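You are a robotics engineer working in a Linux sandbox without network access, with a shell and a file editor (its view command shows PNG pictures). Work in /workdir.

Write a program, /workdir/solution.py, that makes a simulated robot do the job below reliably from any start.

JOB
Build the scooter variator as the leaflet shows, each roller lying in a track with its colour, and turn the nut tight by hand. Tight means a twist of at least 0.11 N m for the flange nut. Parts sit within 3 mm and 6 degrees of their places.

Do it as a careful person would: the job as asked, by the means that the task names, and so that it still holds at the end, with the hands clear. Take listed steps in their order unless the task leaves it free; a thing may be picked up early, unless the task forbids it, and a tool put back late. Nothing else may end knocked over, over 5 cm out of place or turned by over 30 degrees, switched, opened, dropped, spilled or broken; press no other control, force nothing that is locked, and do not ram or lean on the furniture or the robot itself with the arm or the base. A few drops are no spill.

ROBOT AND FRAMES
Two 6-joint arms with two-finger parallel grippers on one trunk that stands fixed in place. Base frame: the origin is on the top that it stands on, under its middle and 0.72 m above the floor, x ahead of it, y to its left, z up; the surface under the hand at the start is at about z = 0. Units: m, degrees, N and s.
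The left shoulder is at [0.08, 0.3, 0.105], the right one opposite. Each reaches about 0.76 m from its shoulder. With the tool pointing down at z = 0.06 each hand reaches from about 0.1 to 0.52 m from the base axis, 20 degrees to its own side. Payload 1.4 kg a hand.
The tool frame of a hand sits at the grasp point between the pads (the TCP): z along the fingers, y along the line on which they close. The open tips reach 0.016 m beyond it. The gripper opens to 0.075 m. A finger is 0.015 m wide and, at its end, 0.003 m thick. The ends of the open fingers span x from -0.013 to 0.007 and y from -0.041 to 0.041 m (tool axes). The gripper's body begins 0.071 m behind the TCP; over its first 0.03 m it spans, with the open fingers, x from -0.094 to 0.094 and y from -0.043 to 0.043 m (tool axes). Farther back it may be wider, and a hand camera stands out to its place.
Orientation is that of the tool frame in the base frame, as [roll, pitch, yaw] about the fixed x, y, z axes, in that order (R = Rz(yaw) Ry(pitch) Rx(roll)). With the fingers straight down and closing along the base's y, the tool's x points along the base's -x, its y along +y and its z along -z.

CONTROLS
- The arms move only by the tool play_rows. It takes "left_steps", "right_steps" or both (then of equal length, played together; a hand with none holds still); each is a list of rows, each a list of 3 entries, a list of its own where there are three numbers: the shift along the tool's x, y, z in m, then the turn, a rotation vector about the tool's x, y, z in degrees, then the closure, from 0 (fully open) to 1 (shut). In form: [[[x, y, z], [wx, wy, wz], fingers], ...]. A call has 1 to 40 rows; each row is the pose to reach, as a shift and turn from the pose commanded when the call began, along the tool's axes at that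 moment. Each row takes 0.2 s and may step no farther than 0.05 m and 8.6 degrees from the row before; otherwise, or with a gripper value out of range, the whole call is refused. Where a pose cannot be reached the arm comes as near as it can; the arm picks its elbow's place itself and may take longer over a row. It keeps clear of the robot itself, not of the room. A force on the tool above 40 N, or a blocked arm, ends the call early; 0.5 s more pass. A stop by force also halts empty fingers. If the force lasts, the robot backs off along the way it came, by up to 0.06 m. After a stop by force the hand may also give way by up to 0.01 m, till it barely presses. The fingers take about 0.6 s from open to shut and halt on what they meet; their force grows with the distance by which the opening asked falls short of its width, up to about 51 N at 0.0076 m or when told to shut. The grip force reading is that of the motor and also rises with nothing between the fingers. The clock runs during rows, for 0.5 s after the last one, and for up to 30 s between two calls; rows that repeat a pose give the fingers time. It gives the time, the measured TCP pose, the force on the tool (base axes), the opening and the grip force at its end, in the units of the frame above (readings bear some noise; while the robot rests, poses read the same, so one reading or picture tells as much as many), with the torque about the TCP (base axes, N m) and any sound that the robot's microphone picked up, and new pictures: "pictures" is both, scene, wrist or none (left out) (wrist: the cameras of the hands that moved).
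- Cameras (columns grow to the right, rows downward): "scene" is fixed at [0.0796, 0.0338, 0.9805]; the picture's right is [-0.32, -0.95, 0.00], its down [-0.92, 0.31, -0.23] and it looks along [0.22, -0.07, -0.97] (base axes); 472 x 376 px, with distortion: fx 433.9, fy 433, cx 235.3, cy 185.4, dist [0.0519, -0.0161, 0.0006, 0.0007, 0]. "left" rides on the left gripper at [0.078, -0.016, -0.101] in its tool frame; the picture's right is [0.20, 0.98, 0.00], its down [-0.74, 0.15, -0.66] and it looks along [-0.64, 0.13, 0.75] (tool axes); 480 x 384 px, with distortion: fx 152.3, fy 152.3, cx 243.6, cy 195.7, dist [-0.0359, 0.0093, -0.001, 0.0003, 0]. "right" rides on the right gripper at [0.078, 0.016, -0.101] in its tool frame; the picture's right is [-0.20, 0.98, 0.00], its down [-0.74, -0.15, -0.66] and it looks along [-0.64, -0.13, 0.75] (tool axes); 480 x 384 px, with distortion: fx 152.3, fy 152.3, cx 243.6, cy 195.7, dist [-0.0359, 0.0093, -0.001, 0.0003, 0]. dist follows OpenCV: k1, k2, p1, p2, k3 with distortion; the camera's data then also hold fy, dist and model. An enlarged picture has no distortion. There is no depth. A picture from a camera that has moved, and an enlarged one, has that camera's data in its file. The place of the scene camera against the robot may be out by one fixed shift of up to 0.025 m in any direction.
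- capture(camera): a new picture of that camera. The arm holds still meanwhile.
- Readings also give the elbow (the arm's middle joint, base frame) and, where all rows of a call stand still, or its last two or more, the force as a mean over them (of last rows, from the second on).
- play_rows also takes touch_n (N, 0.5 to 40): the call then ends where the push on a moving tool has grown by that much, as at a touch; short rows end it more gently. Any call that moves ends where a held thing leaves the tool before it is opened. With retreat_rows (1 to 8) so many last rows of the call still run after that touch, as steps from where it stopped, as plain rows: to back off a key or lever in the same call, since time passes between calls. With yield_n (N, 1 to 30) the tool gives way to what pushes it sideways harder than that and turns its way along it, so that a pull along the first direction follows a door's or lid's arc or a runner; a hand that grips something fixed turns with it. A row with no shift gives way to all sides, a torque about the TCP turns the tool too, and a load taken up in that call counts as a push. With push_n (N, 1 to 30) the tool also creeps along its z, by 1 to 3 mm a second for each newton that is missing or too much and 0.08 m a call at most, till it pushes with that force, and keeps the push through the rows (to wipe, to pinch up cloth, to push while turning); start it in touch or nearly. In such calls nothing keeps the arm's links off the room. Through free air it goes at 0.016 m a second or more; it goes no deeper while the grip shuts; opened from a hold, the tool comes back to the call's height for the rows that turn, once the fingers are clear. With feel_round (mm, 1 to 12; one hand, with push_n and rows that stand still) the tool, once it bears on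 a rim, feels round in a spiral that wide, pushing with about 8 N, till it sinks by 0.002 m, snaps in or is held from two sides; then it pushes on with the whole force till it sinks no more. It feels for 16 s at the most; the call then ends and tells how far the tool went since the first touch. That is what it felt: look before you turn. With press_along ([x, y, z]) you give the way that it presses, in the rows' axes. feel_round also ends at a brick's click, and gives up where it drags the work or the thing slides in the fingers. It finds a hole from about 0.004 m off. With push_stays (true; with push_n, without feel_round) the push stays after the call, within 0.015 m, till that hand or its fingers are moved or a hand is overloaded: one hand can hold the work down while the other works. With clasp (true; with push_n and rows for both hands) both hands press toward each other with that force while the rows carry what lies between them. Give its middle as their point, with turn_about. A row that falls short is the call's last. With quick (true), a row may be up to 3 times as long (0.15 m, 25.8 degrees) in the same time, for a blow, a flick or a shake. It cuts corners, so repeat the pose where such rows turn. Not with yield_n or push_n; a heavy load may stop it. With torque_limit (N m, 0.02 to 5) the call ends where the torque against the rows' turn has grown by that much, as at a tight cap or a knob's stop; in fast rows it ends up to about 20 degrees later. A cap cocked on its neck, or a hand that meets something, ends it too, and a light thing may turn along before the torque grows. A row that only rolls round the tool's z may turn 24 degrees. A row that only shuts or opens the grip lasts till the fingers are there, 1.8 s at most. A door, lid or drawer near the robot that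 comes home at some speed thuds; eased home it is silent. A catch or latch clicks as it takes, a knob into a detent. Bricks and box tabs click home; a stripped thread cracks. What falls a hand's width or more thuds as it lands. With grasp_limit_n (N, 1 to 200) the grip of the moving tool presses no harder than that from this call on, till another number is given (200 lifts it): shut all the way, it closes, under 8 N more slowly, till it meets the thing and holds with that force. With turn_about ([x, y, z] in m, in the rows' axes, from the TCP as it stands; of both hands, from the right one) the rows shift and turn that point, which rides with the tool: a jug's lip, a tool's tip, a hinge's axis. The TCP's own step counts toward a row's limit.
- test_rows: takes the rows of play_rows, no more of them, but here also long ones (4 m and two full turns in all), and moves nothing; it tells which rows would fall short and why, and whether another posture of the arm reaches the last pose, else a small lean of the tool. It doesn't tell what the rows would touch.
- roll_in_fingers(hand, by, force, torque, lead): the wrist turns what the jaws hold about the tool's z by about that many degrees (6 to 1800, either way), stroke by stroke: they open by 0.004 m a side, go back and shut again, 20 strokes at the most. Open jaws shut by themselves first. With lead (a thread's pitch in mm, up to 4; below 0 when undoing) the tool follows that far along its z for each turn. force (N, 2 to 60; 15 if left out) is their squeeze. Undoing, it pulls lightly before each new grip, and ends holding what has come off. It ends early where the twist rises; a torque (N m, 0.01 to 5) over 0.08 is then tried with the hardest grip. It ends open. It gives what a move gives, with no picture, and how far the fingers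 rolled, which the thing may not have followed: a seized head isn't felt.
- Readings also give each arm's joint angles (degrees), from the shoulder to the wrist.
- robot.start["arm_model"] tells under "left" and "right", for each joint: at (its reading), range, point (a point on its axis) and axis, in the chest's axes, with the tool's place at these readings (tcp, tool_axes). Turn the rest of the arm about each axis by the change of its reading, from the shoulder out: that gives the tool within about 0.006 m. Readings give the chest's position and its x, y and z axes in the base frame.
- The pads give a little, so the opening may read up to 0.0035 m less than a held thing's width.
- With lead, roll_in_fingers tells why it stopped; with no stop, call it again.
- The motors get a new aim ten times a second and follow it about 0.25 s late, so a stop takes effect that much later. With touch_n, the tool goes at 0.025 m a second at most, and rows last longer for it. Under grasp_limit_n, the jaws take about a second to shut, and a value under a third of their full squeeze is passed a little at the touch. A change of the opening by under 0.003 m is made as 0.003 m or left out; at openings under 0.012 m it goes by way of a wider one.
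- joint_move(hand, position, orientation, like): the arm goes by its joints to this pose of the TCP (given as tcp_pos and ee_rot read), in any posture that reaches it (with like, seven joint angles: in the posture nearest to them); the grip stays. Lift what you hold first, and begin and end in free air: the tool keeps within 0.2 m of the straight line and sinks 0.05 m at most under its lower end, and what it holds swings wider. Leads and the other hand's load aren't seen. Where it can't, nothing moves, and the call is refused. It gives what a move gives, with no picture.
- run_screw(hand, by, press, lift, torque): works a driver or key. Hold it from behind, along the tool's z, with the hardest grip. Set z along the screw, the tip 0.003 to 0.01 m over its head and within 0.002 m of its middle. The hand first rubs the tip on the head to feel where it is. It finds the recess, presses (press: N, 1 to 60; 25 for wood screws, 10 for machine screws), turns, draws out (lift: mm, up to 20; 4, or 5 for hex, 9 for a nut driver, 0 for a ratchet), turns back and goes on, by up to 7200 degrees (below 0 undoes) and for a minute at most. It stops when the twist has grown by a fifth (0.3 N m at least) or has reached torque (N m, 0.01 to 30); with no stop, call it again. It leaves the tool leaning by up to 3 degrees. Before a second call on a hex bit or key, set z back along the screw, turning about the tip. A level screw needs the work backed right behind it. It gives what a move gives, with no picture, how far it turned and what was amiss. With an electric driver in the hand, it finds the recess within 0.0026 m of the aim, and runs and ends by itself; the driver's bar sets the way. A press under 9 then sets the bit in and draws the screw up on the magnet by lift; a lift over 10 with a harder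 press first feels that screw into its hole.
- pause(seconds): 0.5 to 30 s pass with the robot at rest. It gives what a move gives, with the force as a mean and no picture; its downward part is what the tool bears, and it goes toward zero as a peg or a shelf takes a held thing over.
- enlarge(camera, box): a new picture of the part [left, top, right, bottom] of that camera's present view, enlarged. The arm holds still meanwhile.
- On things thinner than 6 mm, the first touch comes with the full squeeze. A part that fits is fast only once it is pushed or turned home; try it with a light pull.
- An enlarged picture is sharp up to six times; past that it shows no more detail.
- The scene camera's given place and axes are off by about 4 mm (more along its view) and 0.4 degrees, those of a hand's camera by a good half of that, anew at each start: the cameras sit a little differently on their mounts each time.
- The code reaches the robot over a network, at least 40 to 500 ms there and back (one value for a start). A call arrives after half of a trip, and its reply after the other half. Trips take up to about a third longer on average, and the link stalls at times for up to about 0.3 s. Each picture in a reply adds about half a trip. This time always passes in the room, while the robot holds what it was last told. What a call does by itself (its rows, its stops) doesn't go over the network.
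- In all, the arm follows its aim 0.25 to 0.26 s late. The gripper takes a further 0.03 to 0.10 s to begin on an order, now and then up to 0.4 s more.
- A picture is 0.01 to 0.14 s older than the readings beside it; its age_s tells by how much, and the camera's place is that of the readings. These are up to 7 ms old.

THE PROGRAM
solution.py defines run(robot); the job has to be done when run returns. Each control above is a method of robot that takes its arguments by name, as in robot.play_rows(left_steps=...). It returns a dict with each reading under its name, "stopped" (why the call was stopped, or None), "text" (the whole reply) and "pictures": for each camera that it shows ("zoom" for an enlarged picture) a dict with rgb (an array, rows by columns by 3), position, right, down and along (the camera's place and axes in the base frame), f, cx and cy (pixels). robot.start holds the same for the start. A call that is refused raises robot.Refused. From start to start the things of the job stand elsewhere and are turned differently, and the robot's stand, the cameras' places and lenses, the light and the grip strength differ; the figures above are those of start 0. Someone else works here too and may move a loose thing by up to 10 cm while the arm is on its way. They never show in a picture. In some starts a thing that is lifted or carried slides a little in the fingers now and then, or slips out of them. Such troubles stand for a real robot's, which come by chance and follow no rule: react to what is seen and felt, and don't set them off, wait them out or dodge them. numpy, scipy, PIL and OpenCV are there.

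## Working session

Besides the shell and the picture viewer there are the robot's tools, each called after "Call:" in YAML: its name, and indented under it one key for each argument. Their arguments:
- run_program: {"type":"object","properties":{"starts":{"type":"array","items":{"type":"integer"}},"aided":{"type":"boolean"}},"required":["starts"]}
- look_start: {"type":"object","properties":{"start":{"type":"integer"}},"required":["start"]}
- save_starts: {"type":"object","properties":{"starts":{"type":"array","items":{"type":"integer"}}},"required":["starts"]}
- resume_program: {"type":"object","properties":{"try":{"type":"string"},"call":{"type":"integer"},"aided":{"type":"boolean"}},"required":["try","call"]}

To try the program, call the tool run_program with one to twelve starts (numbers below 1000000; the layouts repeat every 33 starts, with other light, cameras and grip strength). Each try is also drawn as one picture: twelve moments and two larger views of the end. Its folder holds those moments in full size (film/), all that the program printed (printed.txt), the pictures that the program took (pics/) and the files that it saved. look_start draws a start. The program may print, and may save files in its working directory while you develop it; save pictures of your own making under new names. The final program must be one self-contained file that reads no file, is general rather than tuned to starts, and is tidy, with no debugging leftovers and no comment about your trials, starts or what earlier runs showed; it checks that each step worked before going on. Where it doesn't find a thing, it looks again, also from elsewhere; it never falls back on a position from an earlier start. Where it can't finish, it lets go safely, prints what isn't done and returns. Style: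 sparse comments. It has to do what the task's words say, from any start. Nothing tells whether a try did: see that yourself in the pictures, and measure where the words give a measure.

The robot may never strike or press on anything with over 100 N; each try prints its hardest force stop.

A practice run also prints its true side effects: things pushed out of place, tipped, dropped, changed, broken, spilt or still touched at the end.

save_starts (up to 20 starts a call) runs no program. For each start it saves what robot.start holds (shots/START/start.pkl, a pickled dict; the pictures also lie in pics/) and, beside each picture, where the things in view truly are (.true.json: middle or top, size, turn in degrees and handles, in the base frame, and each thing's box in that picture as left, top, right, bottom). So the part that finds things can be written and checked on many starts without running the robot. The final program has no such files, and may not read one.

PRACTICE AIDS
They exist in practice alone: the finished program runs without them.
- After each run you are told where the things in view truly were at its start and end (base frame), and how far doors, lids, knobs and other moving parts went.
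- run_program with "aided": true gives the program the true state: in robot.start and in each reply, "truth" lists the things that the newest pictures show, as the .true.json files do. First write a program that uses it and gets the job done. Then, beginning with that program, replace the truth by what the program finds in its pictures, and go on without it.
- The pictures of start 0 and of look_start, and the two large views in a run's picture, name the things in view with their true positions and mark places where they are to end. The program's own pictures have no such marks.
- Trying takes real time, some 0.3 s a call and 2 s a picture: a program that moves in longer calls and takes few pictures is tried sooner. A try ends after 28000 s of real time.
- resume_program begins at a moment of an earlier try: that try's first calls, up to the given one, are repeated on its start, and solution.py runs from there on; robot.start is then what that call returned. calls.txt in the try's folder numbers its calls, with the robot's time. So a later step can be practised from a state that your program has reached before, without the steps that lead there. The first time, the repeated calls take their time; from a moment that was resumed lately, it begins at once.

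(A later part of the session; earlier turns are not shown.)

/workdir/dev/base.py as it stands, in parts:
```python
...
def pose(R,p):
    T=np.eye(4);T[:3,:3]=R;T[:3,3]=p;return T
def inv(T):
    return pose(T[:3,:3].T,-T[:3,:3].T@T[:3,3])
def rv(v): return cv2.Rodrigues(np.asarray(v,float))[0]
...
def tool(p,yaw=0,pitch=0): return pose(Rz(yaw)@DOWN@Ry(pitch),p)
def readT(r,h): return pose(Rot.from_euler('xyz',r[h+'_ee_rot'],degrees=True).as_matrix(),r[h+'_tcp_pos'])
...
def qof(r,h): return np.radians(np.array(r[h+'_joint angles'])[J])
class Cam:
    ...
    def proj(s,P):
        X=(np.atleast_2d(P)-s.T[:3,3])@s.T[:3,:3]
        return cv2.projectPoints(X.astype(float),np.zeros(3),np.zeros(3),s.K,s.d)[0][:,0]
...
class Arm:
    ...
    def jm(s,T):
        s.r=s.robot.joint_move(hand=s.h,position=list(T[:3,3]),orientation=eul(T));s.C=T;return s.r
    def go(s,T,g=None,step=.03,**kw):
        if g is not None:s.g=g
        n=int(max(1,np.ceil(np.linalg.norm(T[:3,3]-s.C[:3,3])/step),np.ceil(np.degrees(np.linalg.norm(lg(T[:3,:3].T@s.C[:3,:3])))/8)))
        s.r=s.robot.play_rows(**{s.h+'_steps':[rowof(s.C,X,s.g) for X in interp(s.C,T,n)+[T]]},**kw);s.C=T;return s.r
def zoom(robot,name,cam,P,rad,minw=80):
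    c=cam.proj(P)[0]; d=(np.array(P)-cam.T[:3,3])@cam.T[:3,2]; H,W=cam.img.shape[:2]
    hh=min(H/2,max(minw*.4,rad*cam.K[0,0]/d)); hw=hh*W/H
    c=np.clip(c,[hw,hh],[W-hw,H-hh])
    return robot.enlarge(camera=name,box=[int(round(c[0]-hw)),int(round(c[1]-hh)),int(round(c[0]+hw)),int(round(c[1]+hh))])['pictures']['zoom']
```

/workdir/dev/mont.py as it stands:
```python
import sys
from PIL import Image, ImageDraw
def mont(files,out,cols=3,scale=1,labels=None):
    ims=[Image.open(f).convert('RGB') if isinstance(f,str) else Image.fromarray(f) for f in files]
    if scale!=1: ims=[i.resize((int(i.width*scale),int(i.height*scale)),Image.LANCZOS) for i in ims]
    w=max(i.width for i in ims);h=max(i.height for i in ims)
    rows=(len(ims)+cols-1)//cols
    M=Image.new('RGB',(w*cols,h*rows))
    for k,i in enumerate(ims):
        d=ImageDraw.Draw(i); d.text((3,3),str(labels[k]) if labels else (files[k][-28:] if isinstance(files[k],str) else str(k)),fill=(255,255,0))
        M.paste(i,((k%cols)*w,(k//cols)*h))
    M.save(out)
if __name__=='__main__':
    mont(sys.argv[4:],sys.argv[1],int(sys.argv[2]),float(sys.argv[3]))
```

View /workdir/view/z.png

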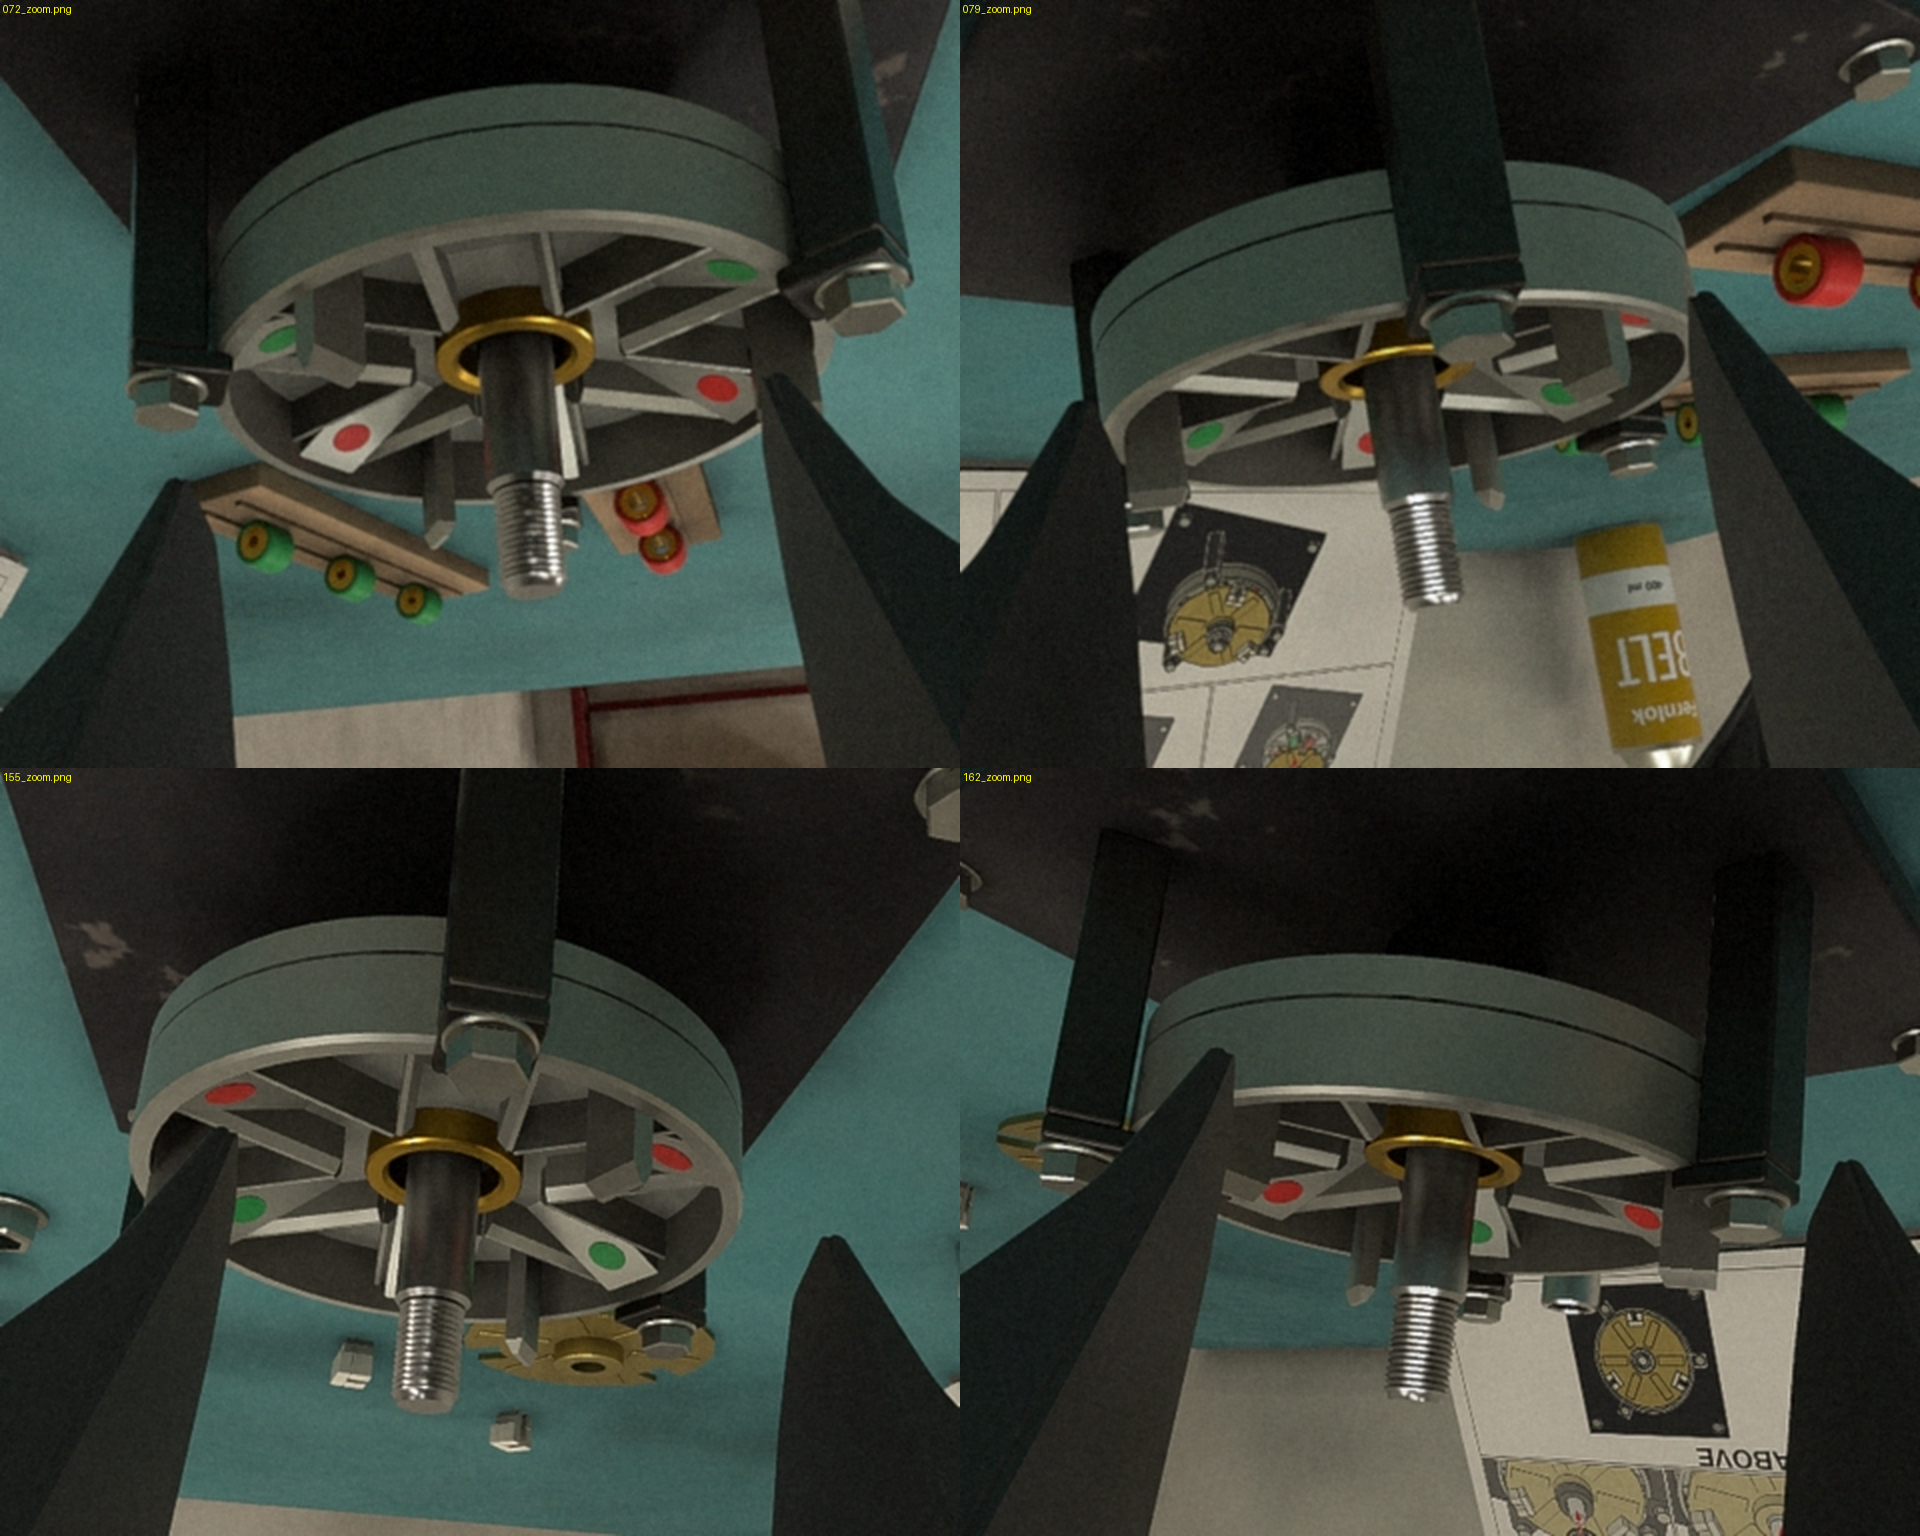

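```bash
cd /workdir; cat > dev/chk1.py <<'E'
exec(open('/workdir/dev/base.py').read())
import json,sys
sys.path.insert(0,'/workdir/dev')
from mont import mont
from scipy.optimize import least_squares
ims=[];lab=[];cams={}
for s in range(33):
    d=pickle.load(open(f'/workdir/shots/{s}/start.pkl','rb')); c=Cam(d['pictures']['scene'])
    th=[t for t in json.load(open(f'/workdir/shots/{s}/pics/000_scene.true.json'))['things'] if 'box' in t and t['name'] not in('leaflet','belt spray can','grooved roller strip')]
    P=np.array([t['centre'] for t in th]); uv=np.array([np.array(t['box']).reshape(2,2).mean(0)-.5 for t in th]); T0=c.T.copy()
    def f(x):
        c.T=pose(rv(x[3:])@T0[:3,:3],T0[:3,3]+x[:3]); return np.r_[(c.proj(P)-uv).ravel()/.5,x[:3]/.02,x[3:]/.007]
    x=least_squares(f,np.zeros(6),loss='soft_l1').x; f(x)
    g=np.mgrid[.5:.1:-.002,.5:-.6:-.002]; W=np.stack([g[0],g[1],g[0]*0+.004],-1)
    m=c.proj(W.reshape(-1,3)).reshape(*g.shape[1:],2).astype(np.float32)
    top=cv2.remap(c.img,m[...,0],m[...,1],cv2.INTER_LINEAR).astype(float)
    W[...,2]=.05; m=c.proj(W.reshape(-1,3)).reshape(*g.shape[1:],2).astype(np.float32)
    top=cv2.remap(c.img,m[...,0],m[...,1],cv2.INTER_LINEAR).astype(np.float32)
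    gr=top.min(2); yy,xx=np.mgrid[-40:41,-40:41]; r=np.hypot(xx,yy)*2
    k=(r<52)/(r<52).sum()-((r>56)&(r<72))/((r>56)&(r<72)).sum()
    sc=cv2.filter2D(gr,-1,k.astype(np.float32)); sc[g[0]>.36]=-99; sc[g[0]<.24]=-99; sc[np.abs(g[1])>.25]=-99
    i=np.unravel_index(sc.argmax(),sc.shape); V=W[i]
    g=np.mgrid[.1:-.1:-.0008,.1:-.1:-.0008]; W=np.stack([g[0]+V[0],g[1]+V[1],g[0]*0+.05],-1)
    m=c.proj(W.reshape(-1,3)).reshape(*g.shape[1:],2).astype(np.float32)
    ims.append(cv2.remap(c.img,m[...,0],m[...,1],cv2.INTER_CUBIC)); lab.append(f'{s} {V[0]:.3f} {V[1]:.3f}')
    print(s,(x[:3]*1e3).round(0),np.degrees(x[3:]).round(1))
mont(ims,'/workdir/view/z.png',7,1,lab)
E
python3 dev/chk1.py | paste - - -
```

```text
0 [-14.  -4.  -8.] [-0.1  0.1  0.1]	1 [ -1. -21.   1.] [-0.1  0.4  0. ]	2 [15. -8. -0.] [-0.1 -0.1 -0.1]
3 [-14.  13.   3.] [-0.2  0.1  0.2]	4 [ 11. -15.   3.] [-0.3  0.1 -0.5]	5 [  5. -11. -14.] [-0.3 -0.1  0.1]
6 [ 5. 15.  3.] [-0.3  0.   0.1]	7 [ -9. -17.  -6.] [-0.3  0.   0.2]	8 [-12.  -8.   2.] [-0.1 -0.1  0.3]
9 [  3. -16.  -1.] [ 0.3 -0.1 -0.3]	10 [ 17. -12.   0.] [ 0.5 -0.4  0.5]	11 [-19.  16.  -2.] [-0.2  0.3 -0.2]
12 [-23.  -2.  -1.] [ 0.1 -0.2 -0.6]	13 [-2.  6.  1.] [-0.1  0.3 -0.2]	14 [ -5. -22.  -9.] [-0.1 -0.2  0.1]
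15 [23.  2.  6.] [ 0.2 -0.1  0.1]	16 [-12.  11. -10.] [-0.1  0.1  0.1]	17 [ 4. 11. -5.] [ 0.3 -0.  -0. ]
18 [-17.  -5.  -3.] [-0.1  0.1  0.6]	19 [ -2. -11.  -2.] [ 0.3 -0.1  0. ]	20 [-13.  -4.  11.] [-0.1 -0.   0.3]
21 [  3. -19.   7.] [-0.3 -0.2  0.2]	22 [-5. 14. -5.] [ 0.3 -0.4 -0.1]	23 [  9. -10.  -5.] [-0.2 -0.1  0.3]
24 [20.  2. -2.] [-0.1 -0.1  0.1]	25 [-26.   6.  -8.] [-0.1  0.   0.1]	26 [ 7. 17.  1.] [-0.1  0.1  0. ]
27 [ 4. 13. -2.] [ 0.  -0.3 -0. ]	28 [ 1. 10.  6.] [-0.1 -0.  -0.3]	29 [-13.   6.   2.] [ 0.3  0.2 -0. ]
30 [  6. -18.   0.] [0.2 0.1 0.2]	31 [-7.  0.  7.] [-0.3  0.5 -0.1]	32 [ -4. -11.  -3.] [-0.  -0.   0.2]
```

View /workdir/view/z.png

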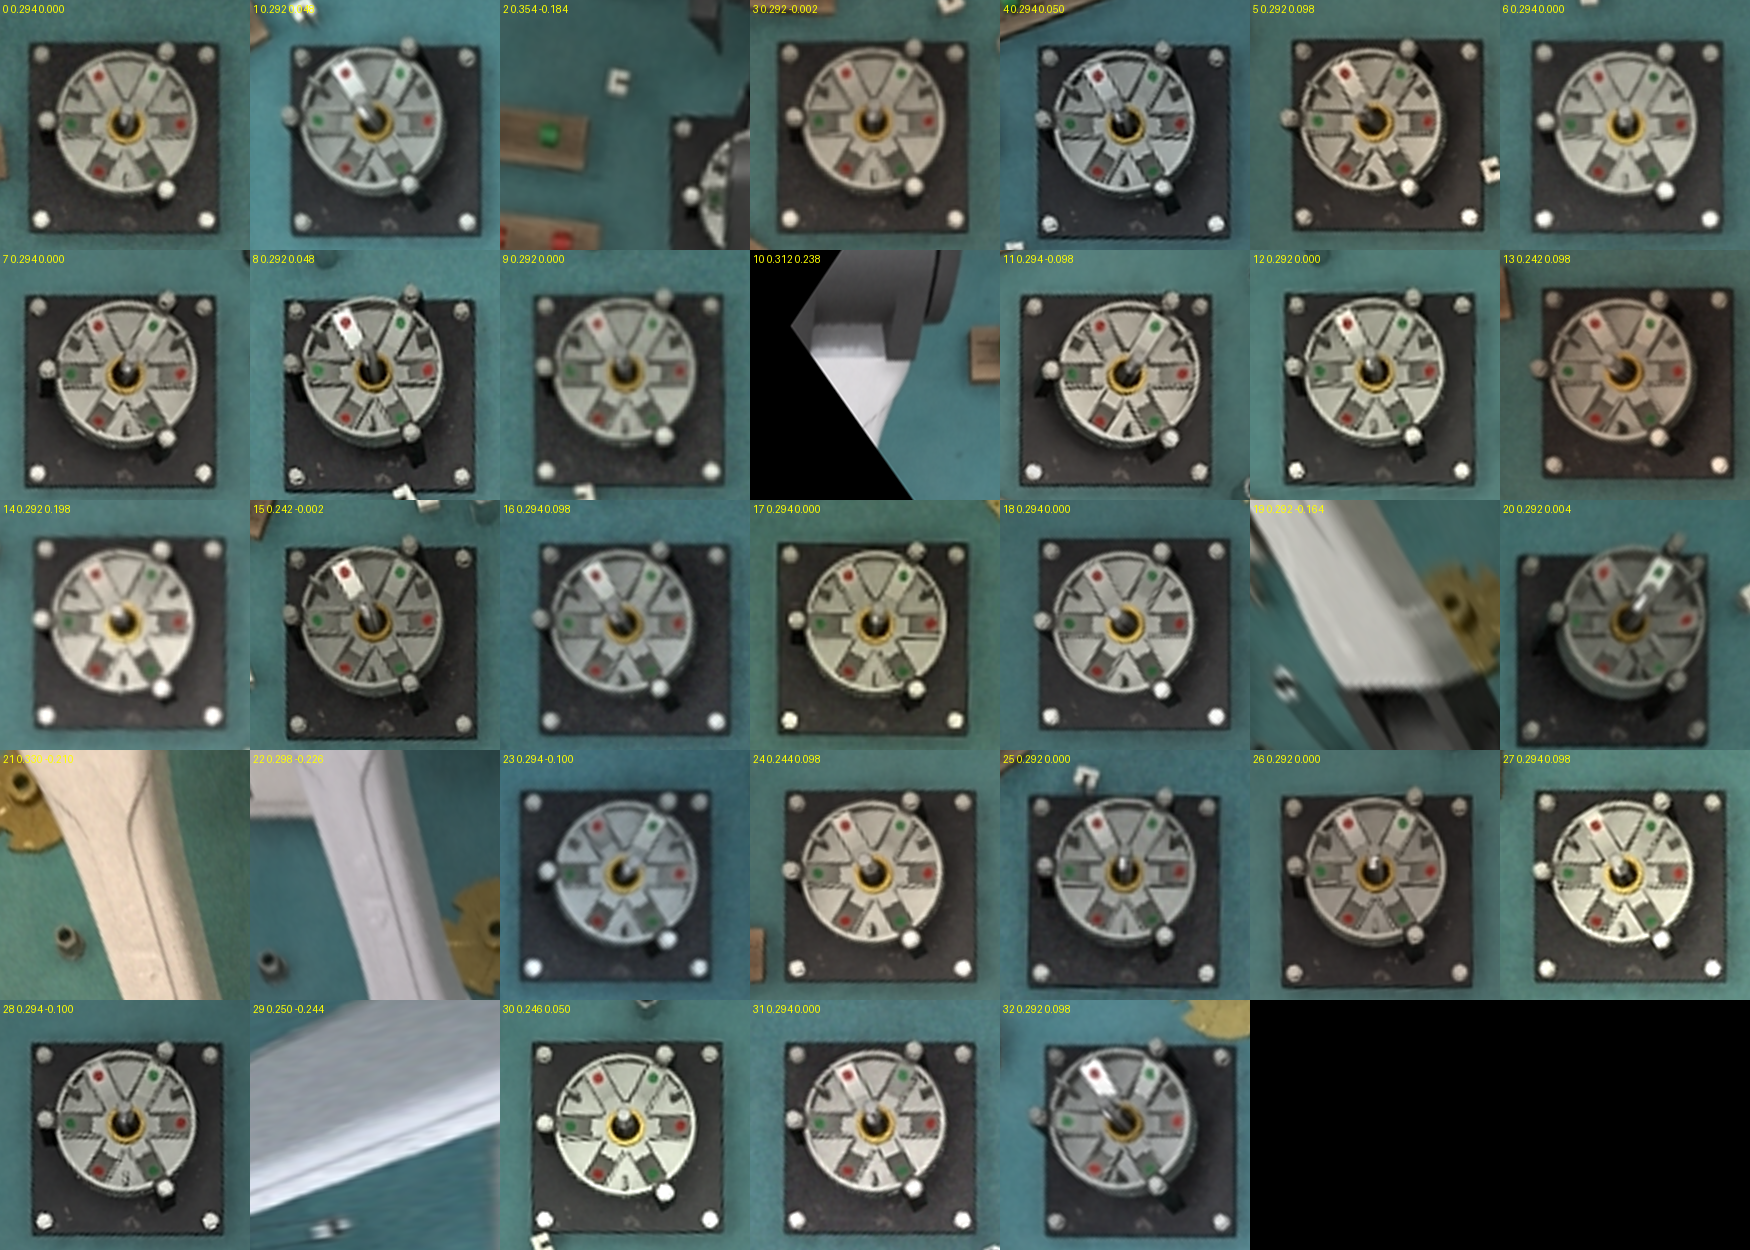

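```bash
cd /workdir; cat > dev/ba1.py <<'E'
exec(open('/workdir/dev/base.py').read())
from scipy.optimize import least_squares
log=pickle.load(open('/workdir/runs/006_start0/log.pkl','rb'))
V=np.array([.29,0,0])
def blobs(img):
    f=cv2.GaussianBlur(img.astype(np.float32),(0,0),1); s=f.sum(2)+10
    out=[]
    for k,m in enumerate([(f[...,0]-f[...,1])/s>.18, ((f[...,1]-f[...,2])/s>.10)&((f[...,1]-f[...,0])/s>.15)]):
        n,l,st,c=cv2.connectedComponentsWithStats(m.astype(np.uint8))
        out.append([(c[i],st[i,4]) for i in range(1,n) if 60<st[i,4]<900])
    return out
ang=np.radians(30+60*np.arange(6))
def dots(r=.04,z=.05): return V+np.c_[r*np.cos(ang),r*np.sin(ang),z+0*ang]
for L in log:
    c=Cam(L['pics'][1]); B=blobs(c.img); uv=c.proj(dots())
    best=None
    for k in range(6):
        for b,_ in B[k%2]:
            sh=b-uv[k]
            if np.linalg.norm(sh)>90: continue
            m=[(j,min((b2 for b2,_ in B[j%2]),key=lambda b2:np.linalg.norm(b2-uv[j]-sh))) for j in range(6) if B[j%2]]
            m=[(j,b2) for j,b2 in m if np.linalg.norm(b2-uv[j]-sh)<30]
            if best is None or len(m)>len(best): best=m
    L['m']=best; T0=c.T.copy(); idx=[j for j,_ in best]; ob=np.array([b for _,b in best])
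    def f(x):
        D=pose(rv(x[3:]),x[:3]); Tt=L['T']; c.T=Tt@D@inv(Tt)@T0
        return np.r_[(c.proj(dots()[idx])-ob).ravel()/.3,x[:3]/.01,x[3:]/.07]
    x=least_squares(f,np.zeros(6),loss='soft_l1').x; r=f(x); L['camT']=c.T.copy(); L['x']=x
    print(L['h'],len(best),'base shift',(L['T'][:3,:3]@x[:3]*1e3).round(1),'tool rot',np.degrees(x[3:]).round(1),'res',np.abs(r[:-6]*.3).max().round(2),np.degrees(L['q']).round(0))
pickle.dump(log,open('/workdir/dev/ba1.pkl','wb'))
E
python3 dev/ba1.py
```

```text
right 6 base shift [ -2.9  14.2 -19.7] tool rot [-0.8 -3.9  0.3] res 0.13 [50. 36. 56. 88. 90.  6.]
right 6 base shift [ -2.9   7.1 -18. ] tool rot [-2.9 -2.4  0.2] res 0.09 [45. 32. 64. 84. 90. 46.]
right 6 base shift [ -7.7   3.3 -16.3] tool rot [-3.5  0.4  0.2] res 0.12 [44. 24. 74. 81. 90. 89.]
right 6 base shift [ -9.4   2.4 -14.1] tool rot [-3.3  1.4  0.4] res 0.13 [ 44.  21.  83.  76.  90. 104.]
right 6 base shift [ -0.1   7.1 -16.6] tool rot [-2.9 -2.1  0.5] res 0.2 [48. 26. 76. 78. 90. 50.]
right 6 base shift [ -0.6  16.2 -16.2] tool rot [-0.8 -3.7  0.3] res 2.38 [50. 16. 78. 71. 92.  6.]
right 4 base shift [ -7.4  19.4 -19.9] tool rot [ 1.8 -3.7  0.4] res 0.08 [ 54.  34.  60.  86.  90. -35.]
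right 3 base shift [-16.5  19.6 -18.1] tool rot [ 3.8 -0.8  0.4] res 0.05 [ 57.  24.  75.  81.  90. -92.]
right 6 base shift [-18.4  19.1 -11.7] tool rot [4.3 1.  0.9] res 5.9 [ 51.  24.  82.  74.  90. -98.]
right 4 base shift [-5.5 24.9 -4.8] tool rot [ 2.8 -3.3 -1.4] res 0.11 [ 38.   2. 110.  48.  67. -47.]
right 2 base shift [ 2.  19.1  3.2] tool rot [-1.8 -1.2  0.1] res 0.01 [ 54. -14. 132.  28.  95.   8.]
left 6 base shift [  0.1 -11.4 -19.8] tool rot [-1.6 -1.9  1. ] res 0.08 [49. 36. 56. 88. 90.  6.]
left 6 base shift [  1.7  -4.3 -19.2] tool rot [ 0.  -2.5  1.1] res 0.07 [45. 32. 65. 84. 90. 46.]
left 6 base shift [ -2.3   1.4 -19.3] tool rot [ 1.7 -2.   1.1] res 0.07 [43. 24. 76. 81. 90. 90.]
left 6 base shift [ -4.1   2.8 -17.3] tool rot [ 2.1 -1.4  0.9] res 0.14 [ 43.  20.  84.  75.  90. 105.]
left 6 base shift [  5.   -3.9 -18.2] tool rot [ 0.1 -2.7  0.8] res 1.2 [48. 26. 76. 78. 90. 50.]
left 6 base shift [  2.9 -13.3 -17.7] tool rot [-1.3 -1.7  1.1] res 1.42 [50. 16. 78. 71. 92.  7.]
left 6 base shift [ -5.1 -15.2 -19.5] tool rot [-2.3 -0.5  0.8] res 0.04 [ 54.  33.  60.  86.  90. -35.]
left 5 base shift [-13.9 -12.7 -18.1] tool rot [-1.5  1.7  0.8] res 0.09 [ 56.  23.  76.  81.  90. -92.]
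left 4 base shift [-16.8 -14.3 -14.8] tool rot [-1.2  1.7  1. ] res 0.05 [ 51.  24.  82.  74.  90. -98.]
left 4 base shift [ -4.8 -21.2  -8.8] tool rot [-1.7 -0.   2. ] res 0.62 [ 37.   2. 110.  49.  67. -47.]
left 3 base shift [ 16.1 -14.2  -5.8] tool rot [ 3.1 -2.1  4.5] res 0.06 [ 54. -15. 132.  28.  96.   8.]
```

```bash
cd /workdir; sed -i 's/def dots(r=.04,z=.05)/def dots(r=.044,z=.05)/; s/V=np.array(\[.29,0,0\])/V=np.array([.293,0,0])/' dev/ba1.py; python3 dev/ba1.py; cat > dev/tri.py <<'E'
exec(open('/workdir/dev/base.py').read())
import sys
sys.path.insert(0,'/workdir/dev')
from mont import mont
log=pickle.load(open('/workdir/dev/ba1.pkl','rb'))
V=np.array([.293,0,0])
# side elevations: rectify onto the vertical plane through the axis facing the camera
ims=[]
for k in (9,20):
    L=log[k]; c=Cam(L['pics'][1]); c.T=L['camT']; d=c.T[:3,3]-V; d[2]=0; d/=np.linalg.norm(d); e=np.cross([0,0,1],d)
    g=np.mgrid[.11:.01:-.000125,-.06:.06:.000125]; W=V+g[0][...,None]*[0,0,1]+g[1][...,None]*e
    m=c.proj(W.reshape(-1,3)).reshape(*g.shape[1:],2).astype(np.float32); im=cv2.remap(c.img,m[...,0],m[...,1],cv2.INTER_CUBIC)
    for z in range(10,110,10):
        y=int((110-z)*8); cv2.line(im,(0,y),(960,y),(255,255,0),1); cv2.putText(im,str(z),(5,y-2),0,.5,(255,255,0))
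    for x in range(-50,60,10): cv2.line(im,(480+x*8,0),(480+x*8,800),(0,255,255),1)
    ims.append(im)
for k in (1,12):
    L=log[k]; c=Cam(L['pics'][1]); c.T=L['camT']
    g=np.mgrid[.075:-.075:-.00015625,.075:-.075:-.00015625]; W=V+np.stack([g[0],g[1],g[0]*0+.052],-1)
    m=c.proj(W.reshape(-1,3)).reshape(*g.shape[1:],2).astype(np.float32); im=cv2.remap(c.img,m[...,0],m[...,1],cv2.INTER_CUBIC)
    for r in range(10,80,10): cv2.circle(im,(480,480),int(r*6.4),(255,255,0),1)
    ims.append(im)
mont(ims,'/workdir/view/z.png',2,1)
E
python3 dev/tri.py
```

```text
right 6 base shift [-6.2  9.9 -4.2] tool rot [-0.8 -3.9  0.3] res 0.13 [50. 36. 56. 88. 90.  6.]
right 6 base shift [-7.1  8.4 -2.7] tool rot [-2.9 -2.4  0.2] res 0.09 [45. 32. 64. 84. 90. 46.]
right 6 base shift [-8.8  9.3 -0. ] tool rot [-3.5  0.4  0.2] res 0.12 [44. 24. 74. 81. 90. 89.]
right 6 base shift [-8.7  9.   0.7] tool rot [-3.3  1.4  0.4] res 0.13 [ 44.  21.  83.  76.  90. 104.]
right 6 base shift [-6.9  8.5 -2.5] tool rot [-2.9 -2.1  0.5] res 0.2 [48. 26. 76. 78. 90. 50.]
right 6 base shift [-6.4  9.4  0.2] tool rot [-0.8 -3.7  0.3] res 2.37 [50. 16. 78. 71. 92.  6.]
right 6 base shift [-5.9 12.1 -4.4] tool rot [ 1.8 -3.6  0.4] res 0.09 [ 54.  34.  60.  86.  90. -35.]
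right 6 base shift [-8.2 14.7 -2.4] tool rot [ 3.8 -0.8  0.4] res 0.11 [ 57.  24.  75.  81.  90. -92.]
right 6 base shift [-7.3 12.2  2. ] tool rot [4.3 1.  0.8] res 5.91 [ 51.  24.  82.  74.  90. -98.]
right 4 base shift [-4.1  8.6  3.6] tool rot [ 2.8 -3.3 -1.4] res 0.11 [ 38.   2. 110.  48.  67. -47.]
right 2 base shift [-6.9  5.4  7.8] tool rot [-2.8 -2.2 -1. ] res 0.01 [ 54. -14. 132.  28.  95.   8.]
left 6 base shift [-2.7 -7.2 -4.1] tool rot [-1.6 -1.9  1. ] res 0.08 [49. 36. 56. 88. 90.  6.]
left 6 base shift [-2.1 -5.5 -4.3] tool rot [ 0.  -2.5  1.1] res 0.07 [45. 32. 65. 84. 90. 46.]
left 6 base shift [-3.  -4.2 -3.8] tool rot [ 1.7 -2.   1.1] res 0.07 [43. 24. 76. 81. 90. 90.]
left 6 base shift [-3.  -3.4 -3.3] tool rot [ 2.1 -1.4  0.9] res 0.14 [ 43.  20.  84.  75.  90. 105.]
left 6 base shift [-1.4 -4.9 -4.4] tool rot [ 0.1 -2.7  0.8] res 1.2 [48. 26. 76. 78. 90. 50.]
left 6 base shift [-2.5 -6.5 -1.4] tool rot [-1.3 -1.7  1.1] res 1.41 [50. 16. 78. 71. 92.  7.]
left 6 base shift [-3.4 -7.8 -3.5] tool rot [-2.3 -0.5  0.8] res 0.04 [ 54.  33.  60.  86.  90. -35.]
left 6 base shift [-5.3 -7.5 -1.9] tool rot [-1.5  1.6  0.8] res 0.1 [ 56.  23.  76.  81.  90. -92.]
left 5 base shift [-5.3 -7.2 -1.3] tool rot [-1.3  1.7  1. ] res 0.07 [ 51.  24.  82.  74.  90. -98.]
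left 4 base shift [-2.9 -4.5 -0. ] tool rot [-1.7 -0.   2. ] res 0.63 [ 37.   2. 110.  49.  67. -47.]
left 3 base shift [ 7.  -0.8 -0.3] tool rot [ 3.2 -2.1  4.5] res 0.06 [ 54. -15. 132.  28.  96.   8.]
```

View /workdir/view/z.png

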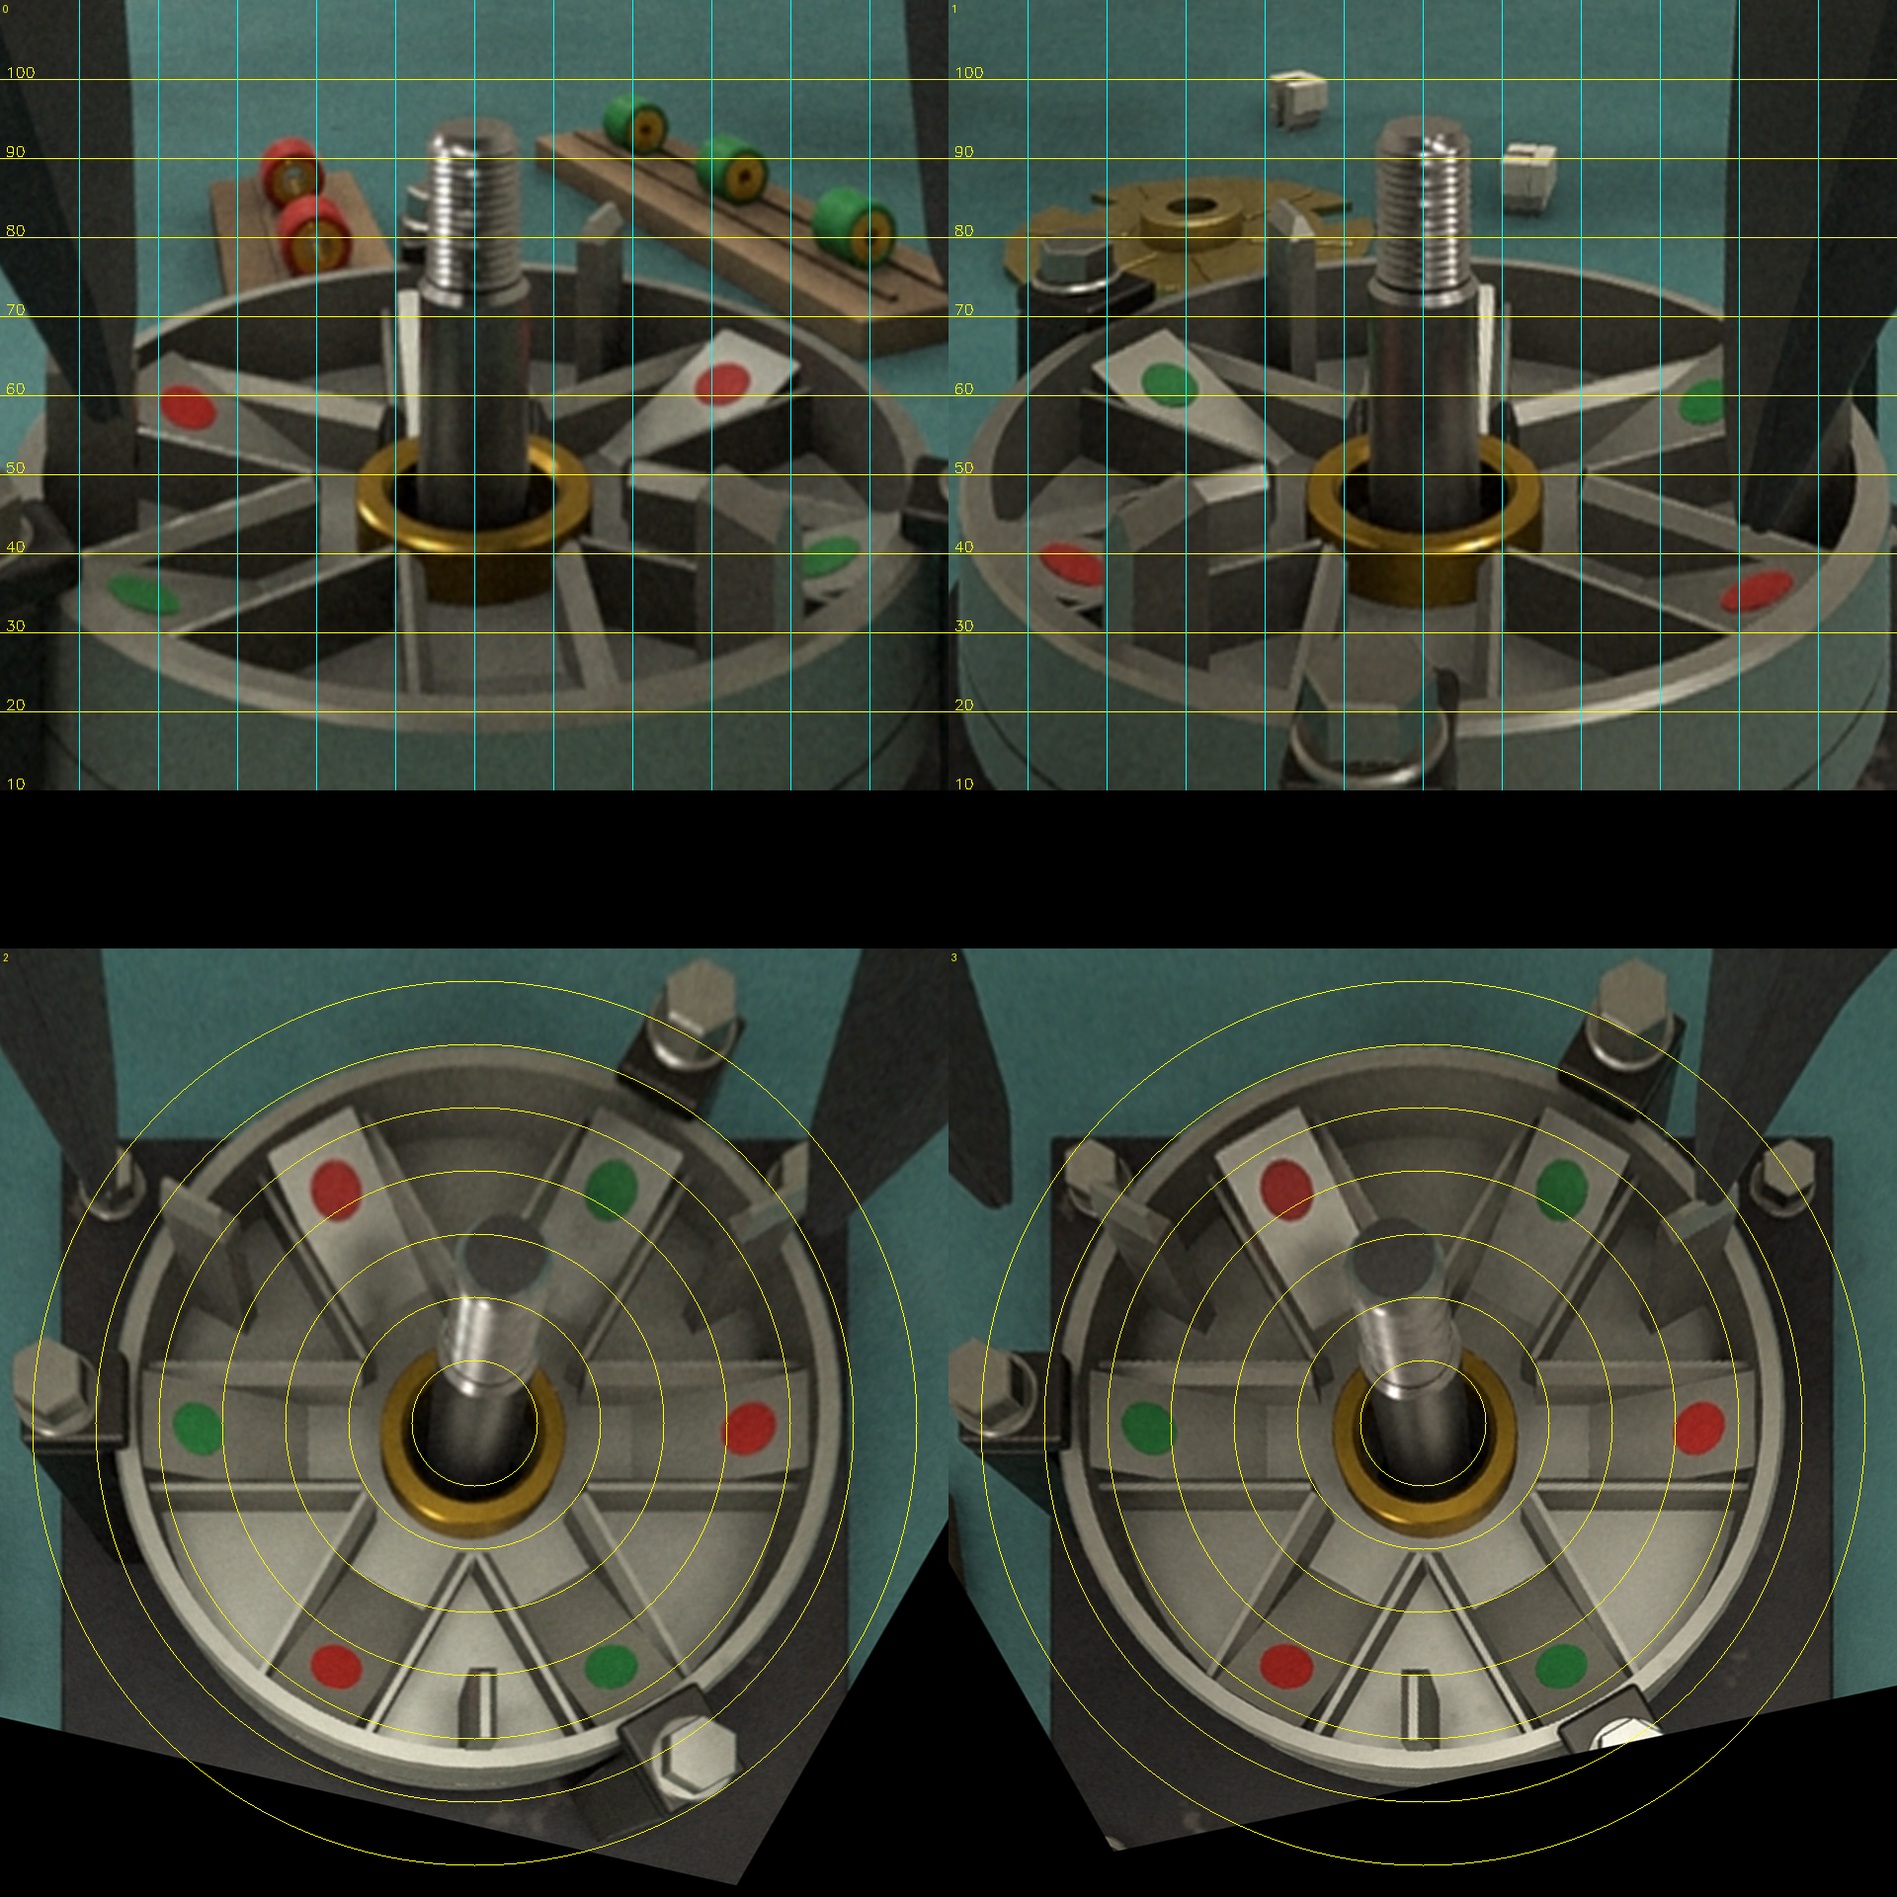

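```bash
cd /workdir; cat > exp/e3.py <<'E'
def run(robot):
    log=[]
    def shot(A,tag,P,rad):
        r=robot.pause(seconds=.5); h=A.h
        M=A.M; c=Cam(robot.start['pictures'][h]); c.T=readT(r,h)@M
        z=zoom(robot,h,c,P,rad); log.append(dict(h=h,tag=tag,T=readT(r,h),q=qof(r,h),w=r[h+'_gripper_width'],pic=z))
    R=Arm(robot,'right');L=Arm(robot,'left')
    for A in (R,L):
        A.M=inv(readT(robot.start,A.h))@Cam(robot.start['pictures'][A.h]).T
    R.jm(tool([.3,-.3,.12],0));L.jm(tool([.3,.3,.12],0))
    for A in (R,L):
        for g in (0,.35,.7,1):
            A.go(A.C,g); robot.pause(seconds=1); shot(A,'fing',(readT(A.r,A.h)@[0,0,-.005,1])[:3],.05 if g<.5 else .03)
        A.go(A.C,0)
    sh=np.array([.003,-.003,0])
    for tag,P,rad,views in [('plate',[.375,-.215,.006],.06,[(0,0,.05),(-60,0,.03),(10,-35,.05)]),
        ('piece',[.282,-.248,.009],.02,[(0,0,.03),(80,0,.03),(-60,0,.03),(0,-35,.035),(70,-35,.035)]),
        ('piece2',[.147,-.196,.009],.02,[(30,0,.03),(110,0,.03)]),
        ('nut',[.168,-.154,.006],.02,[(50,0,.03),(110,0,.03),(110,-30,.035)]),
        ('spacer',[.108,-.102,.004],.02,[(70,0,.03),(110,-15,.035)]),
        ('sleeve',[.471,-.087,.02],.03,[(0,-10,.07),(0,-10,.05),(-20,-35,.06)])]:
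        for yaw,pitch,z in views:
            T=tool([P[0]+sh[0],P[1]+sh[1],z+.012],yaw,pitch)
            U=R.C.copy();U[2,3]=.09;R.go(U);U=T.copy();U[2,3]=.09;R.go(U);R.go(T); shot(R,tag,np.array(P)+sh,rad+.006)
    U=R.C.copy();U[2,3]=.12;R.go(U);R.go(tool([.3,-.3,.12],0))
    for tag,P,rad,views in [('red',[.271,.184,.019],.02,[(8,0,.05),(-40,0,.05),(-80,-20,.05)]),('green',[.392,.23,.019],.02,[(19,0,.05),(-30,-30,.05)])]:
        for yaw,pitch,z in views:
            T=tool([P[0],P[1],z],yaw,pitch)
            U=L.C.copy();U[2,3]=.09;L.go(U);U=T.copy();U[2,3]=.09;L.go(U);L.go(T); shot(L,tag,np.array(P),rad+.006)
    U=L.C.copy();U[2,3]=.14;L.go(U)
    L.go(tool([.24,.16,.16],-60,-55))
    for yaw in (30,75,120,165,-15,-60):
        R.go(tool([.28,-.10,.13],yaw),.75); robot.pause(seconds=.5)
        shot(L,'grip',[.28,-.10,.19],.12); log[-1]['TR']=readT(robot.pause(seconds=.5),'right')
        shot(L,'tip',[.28,-.10,.15],.05); log[-1]['TR']=log[-2]['TR']
    pickle.dump(log,open('log.pkl','wb'))
E
cat dev/base.py exp/e3.py > solution.py
```

```text
(no output)
```

Call:
run_program:
  starts: [0]

```text
start 0: the program ran to its end; ended at 215 s after 197 calls; force stops 0; side effects: none; picture: runs/007_start0/film.png
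truly, at the start (base frame, m): long steel sleeve middle [0.471, -0.087, 0.019], turned -13.0 degrees; red roller middle [0.264, 0.239, 0.019], turned -172.0 degrees; red roller middle [0.271, 0.184, 0.019], turned -172.0 degrees; red roller middle [0.279, 0.13, 0.019], turned -172.0 degrees; green roller middle [0.375, 0.282, 0.019], turned -161.0 degrees; green roller middle [0.392, 0.23, 0.019], turned -161.0 degrees; green roller middle [0.41, 0.178, 0.019], turned -161.0 degrees; notched ramp plate middle [0.375, -0.215, 0.006], turned -62.0 degrees; white slide piece middle [0.147, -0.196, 0.009], turned 174.0 degrees; white slide piece middle [0.282, -0.248, 0.009], turned -9.0 degrees; white slide piece middle [0.364, -0.331, 0.009], turned 41.0 degrees; short black spacer middle [0.108, -0.102, 0.004], turned -96.0 degrees; flange nut middle [0.168, -0.154, 0.006], turned -143.0 degrees; grooved roller strip middle [0.392, 0.23, 0.006], turned -71.0 degrees; grooved roller strip middle [0.271, 0.184, 0.006], turned -82.0 degrees; belt spray can middle [0.675, 0.5, 0.095], turned -65.0 degrees
truly, at the end (base frame, m): long steel sleeve middle [0.471, -0.087, 0.019], turned -13.0 degrees; red roller middle [0.271, 0.184, 0.019], turned -172.0 degrees; red roller middle [0.279, 0.13, 0.019], turned -172.0 degrees; green roller middle [0.375, 0.282, 0.019], turned -161.0 degrees; green roller middle [0.392, 0.23, 0.019], turned -161.0 degrees; green roller middle [0.41, 0.178, 0.019], turned -161.0 degrees; notched ramp plate middle [0.375, -0.215, 0.006], turned -62.0 degrees; white slide piece middle [0.147, -0.196, 0.009], turned 174.0 degrees; white slide piece middle [0.282, -0.248, 0.009], turned -9.0 degrees; white slide piece middle [0.364, -0.331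, 0.009], turned 41.0 degrees; short black spacer middle [0.108, -0.102, 0.004], turned -96.0 degrees; flange nut middle [0.168, -0.154, 0.006], turned -143.0 degrees; grooved roller strip middle [0.271, 0.184, 0.006], turned -82.0 degrees; grooved roller strip middle [0.392, 0.23, 0.006], turned -71.0 degrees; leaflet middle [0.624, 0.0, 0.133], turned -90.0 degrees
```

```bash
cd /workdir; cat > dev/showlog.py <<'E'
import sys,pickle,numpy as np
sys.path.insert(0,'/workdir/dev')
from mont import mont
log=pickle.load(open(sys.argv[1],'rb')); idx=eval(sys.argv[2])
mont([np.ascontiguousarray(log[i]['pic']['rgb'][::-1,::-1]) for i in idx],'/workdir/view/z.png',int(sys.argv[3]),float(sys.argv[4]),[f"{i} {log[i]['tag']}" for i in idx])
E
python3 dev/showlog.py runs/007_start0/log.pkl "list(range(8,28))" 4 1
```

```text
(no output)
```

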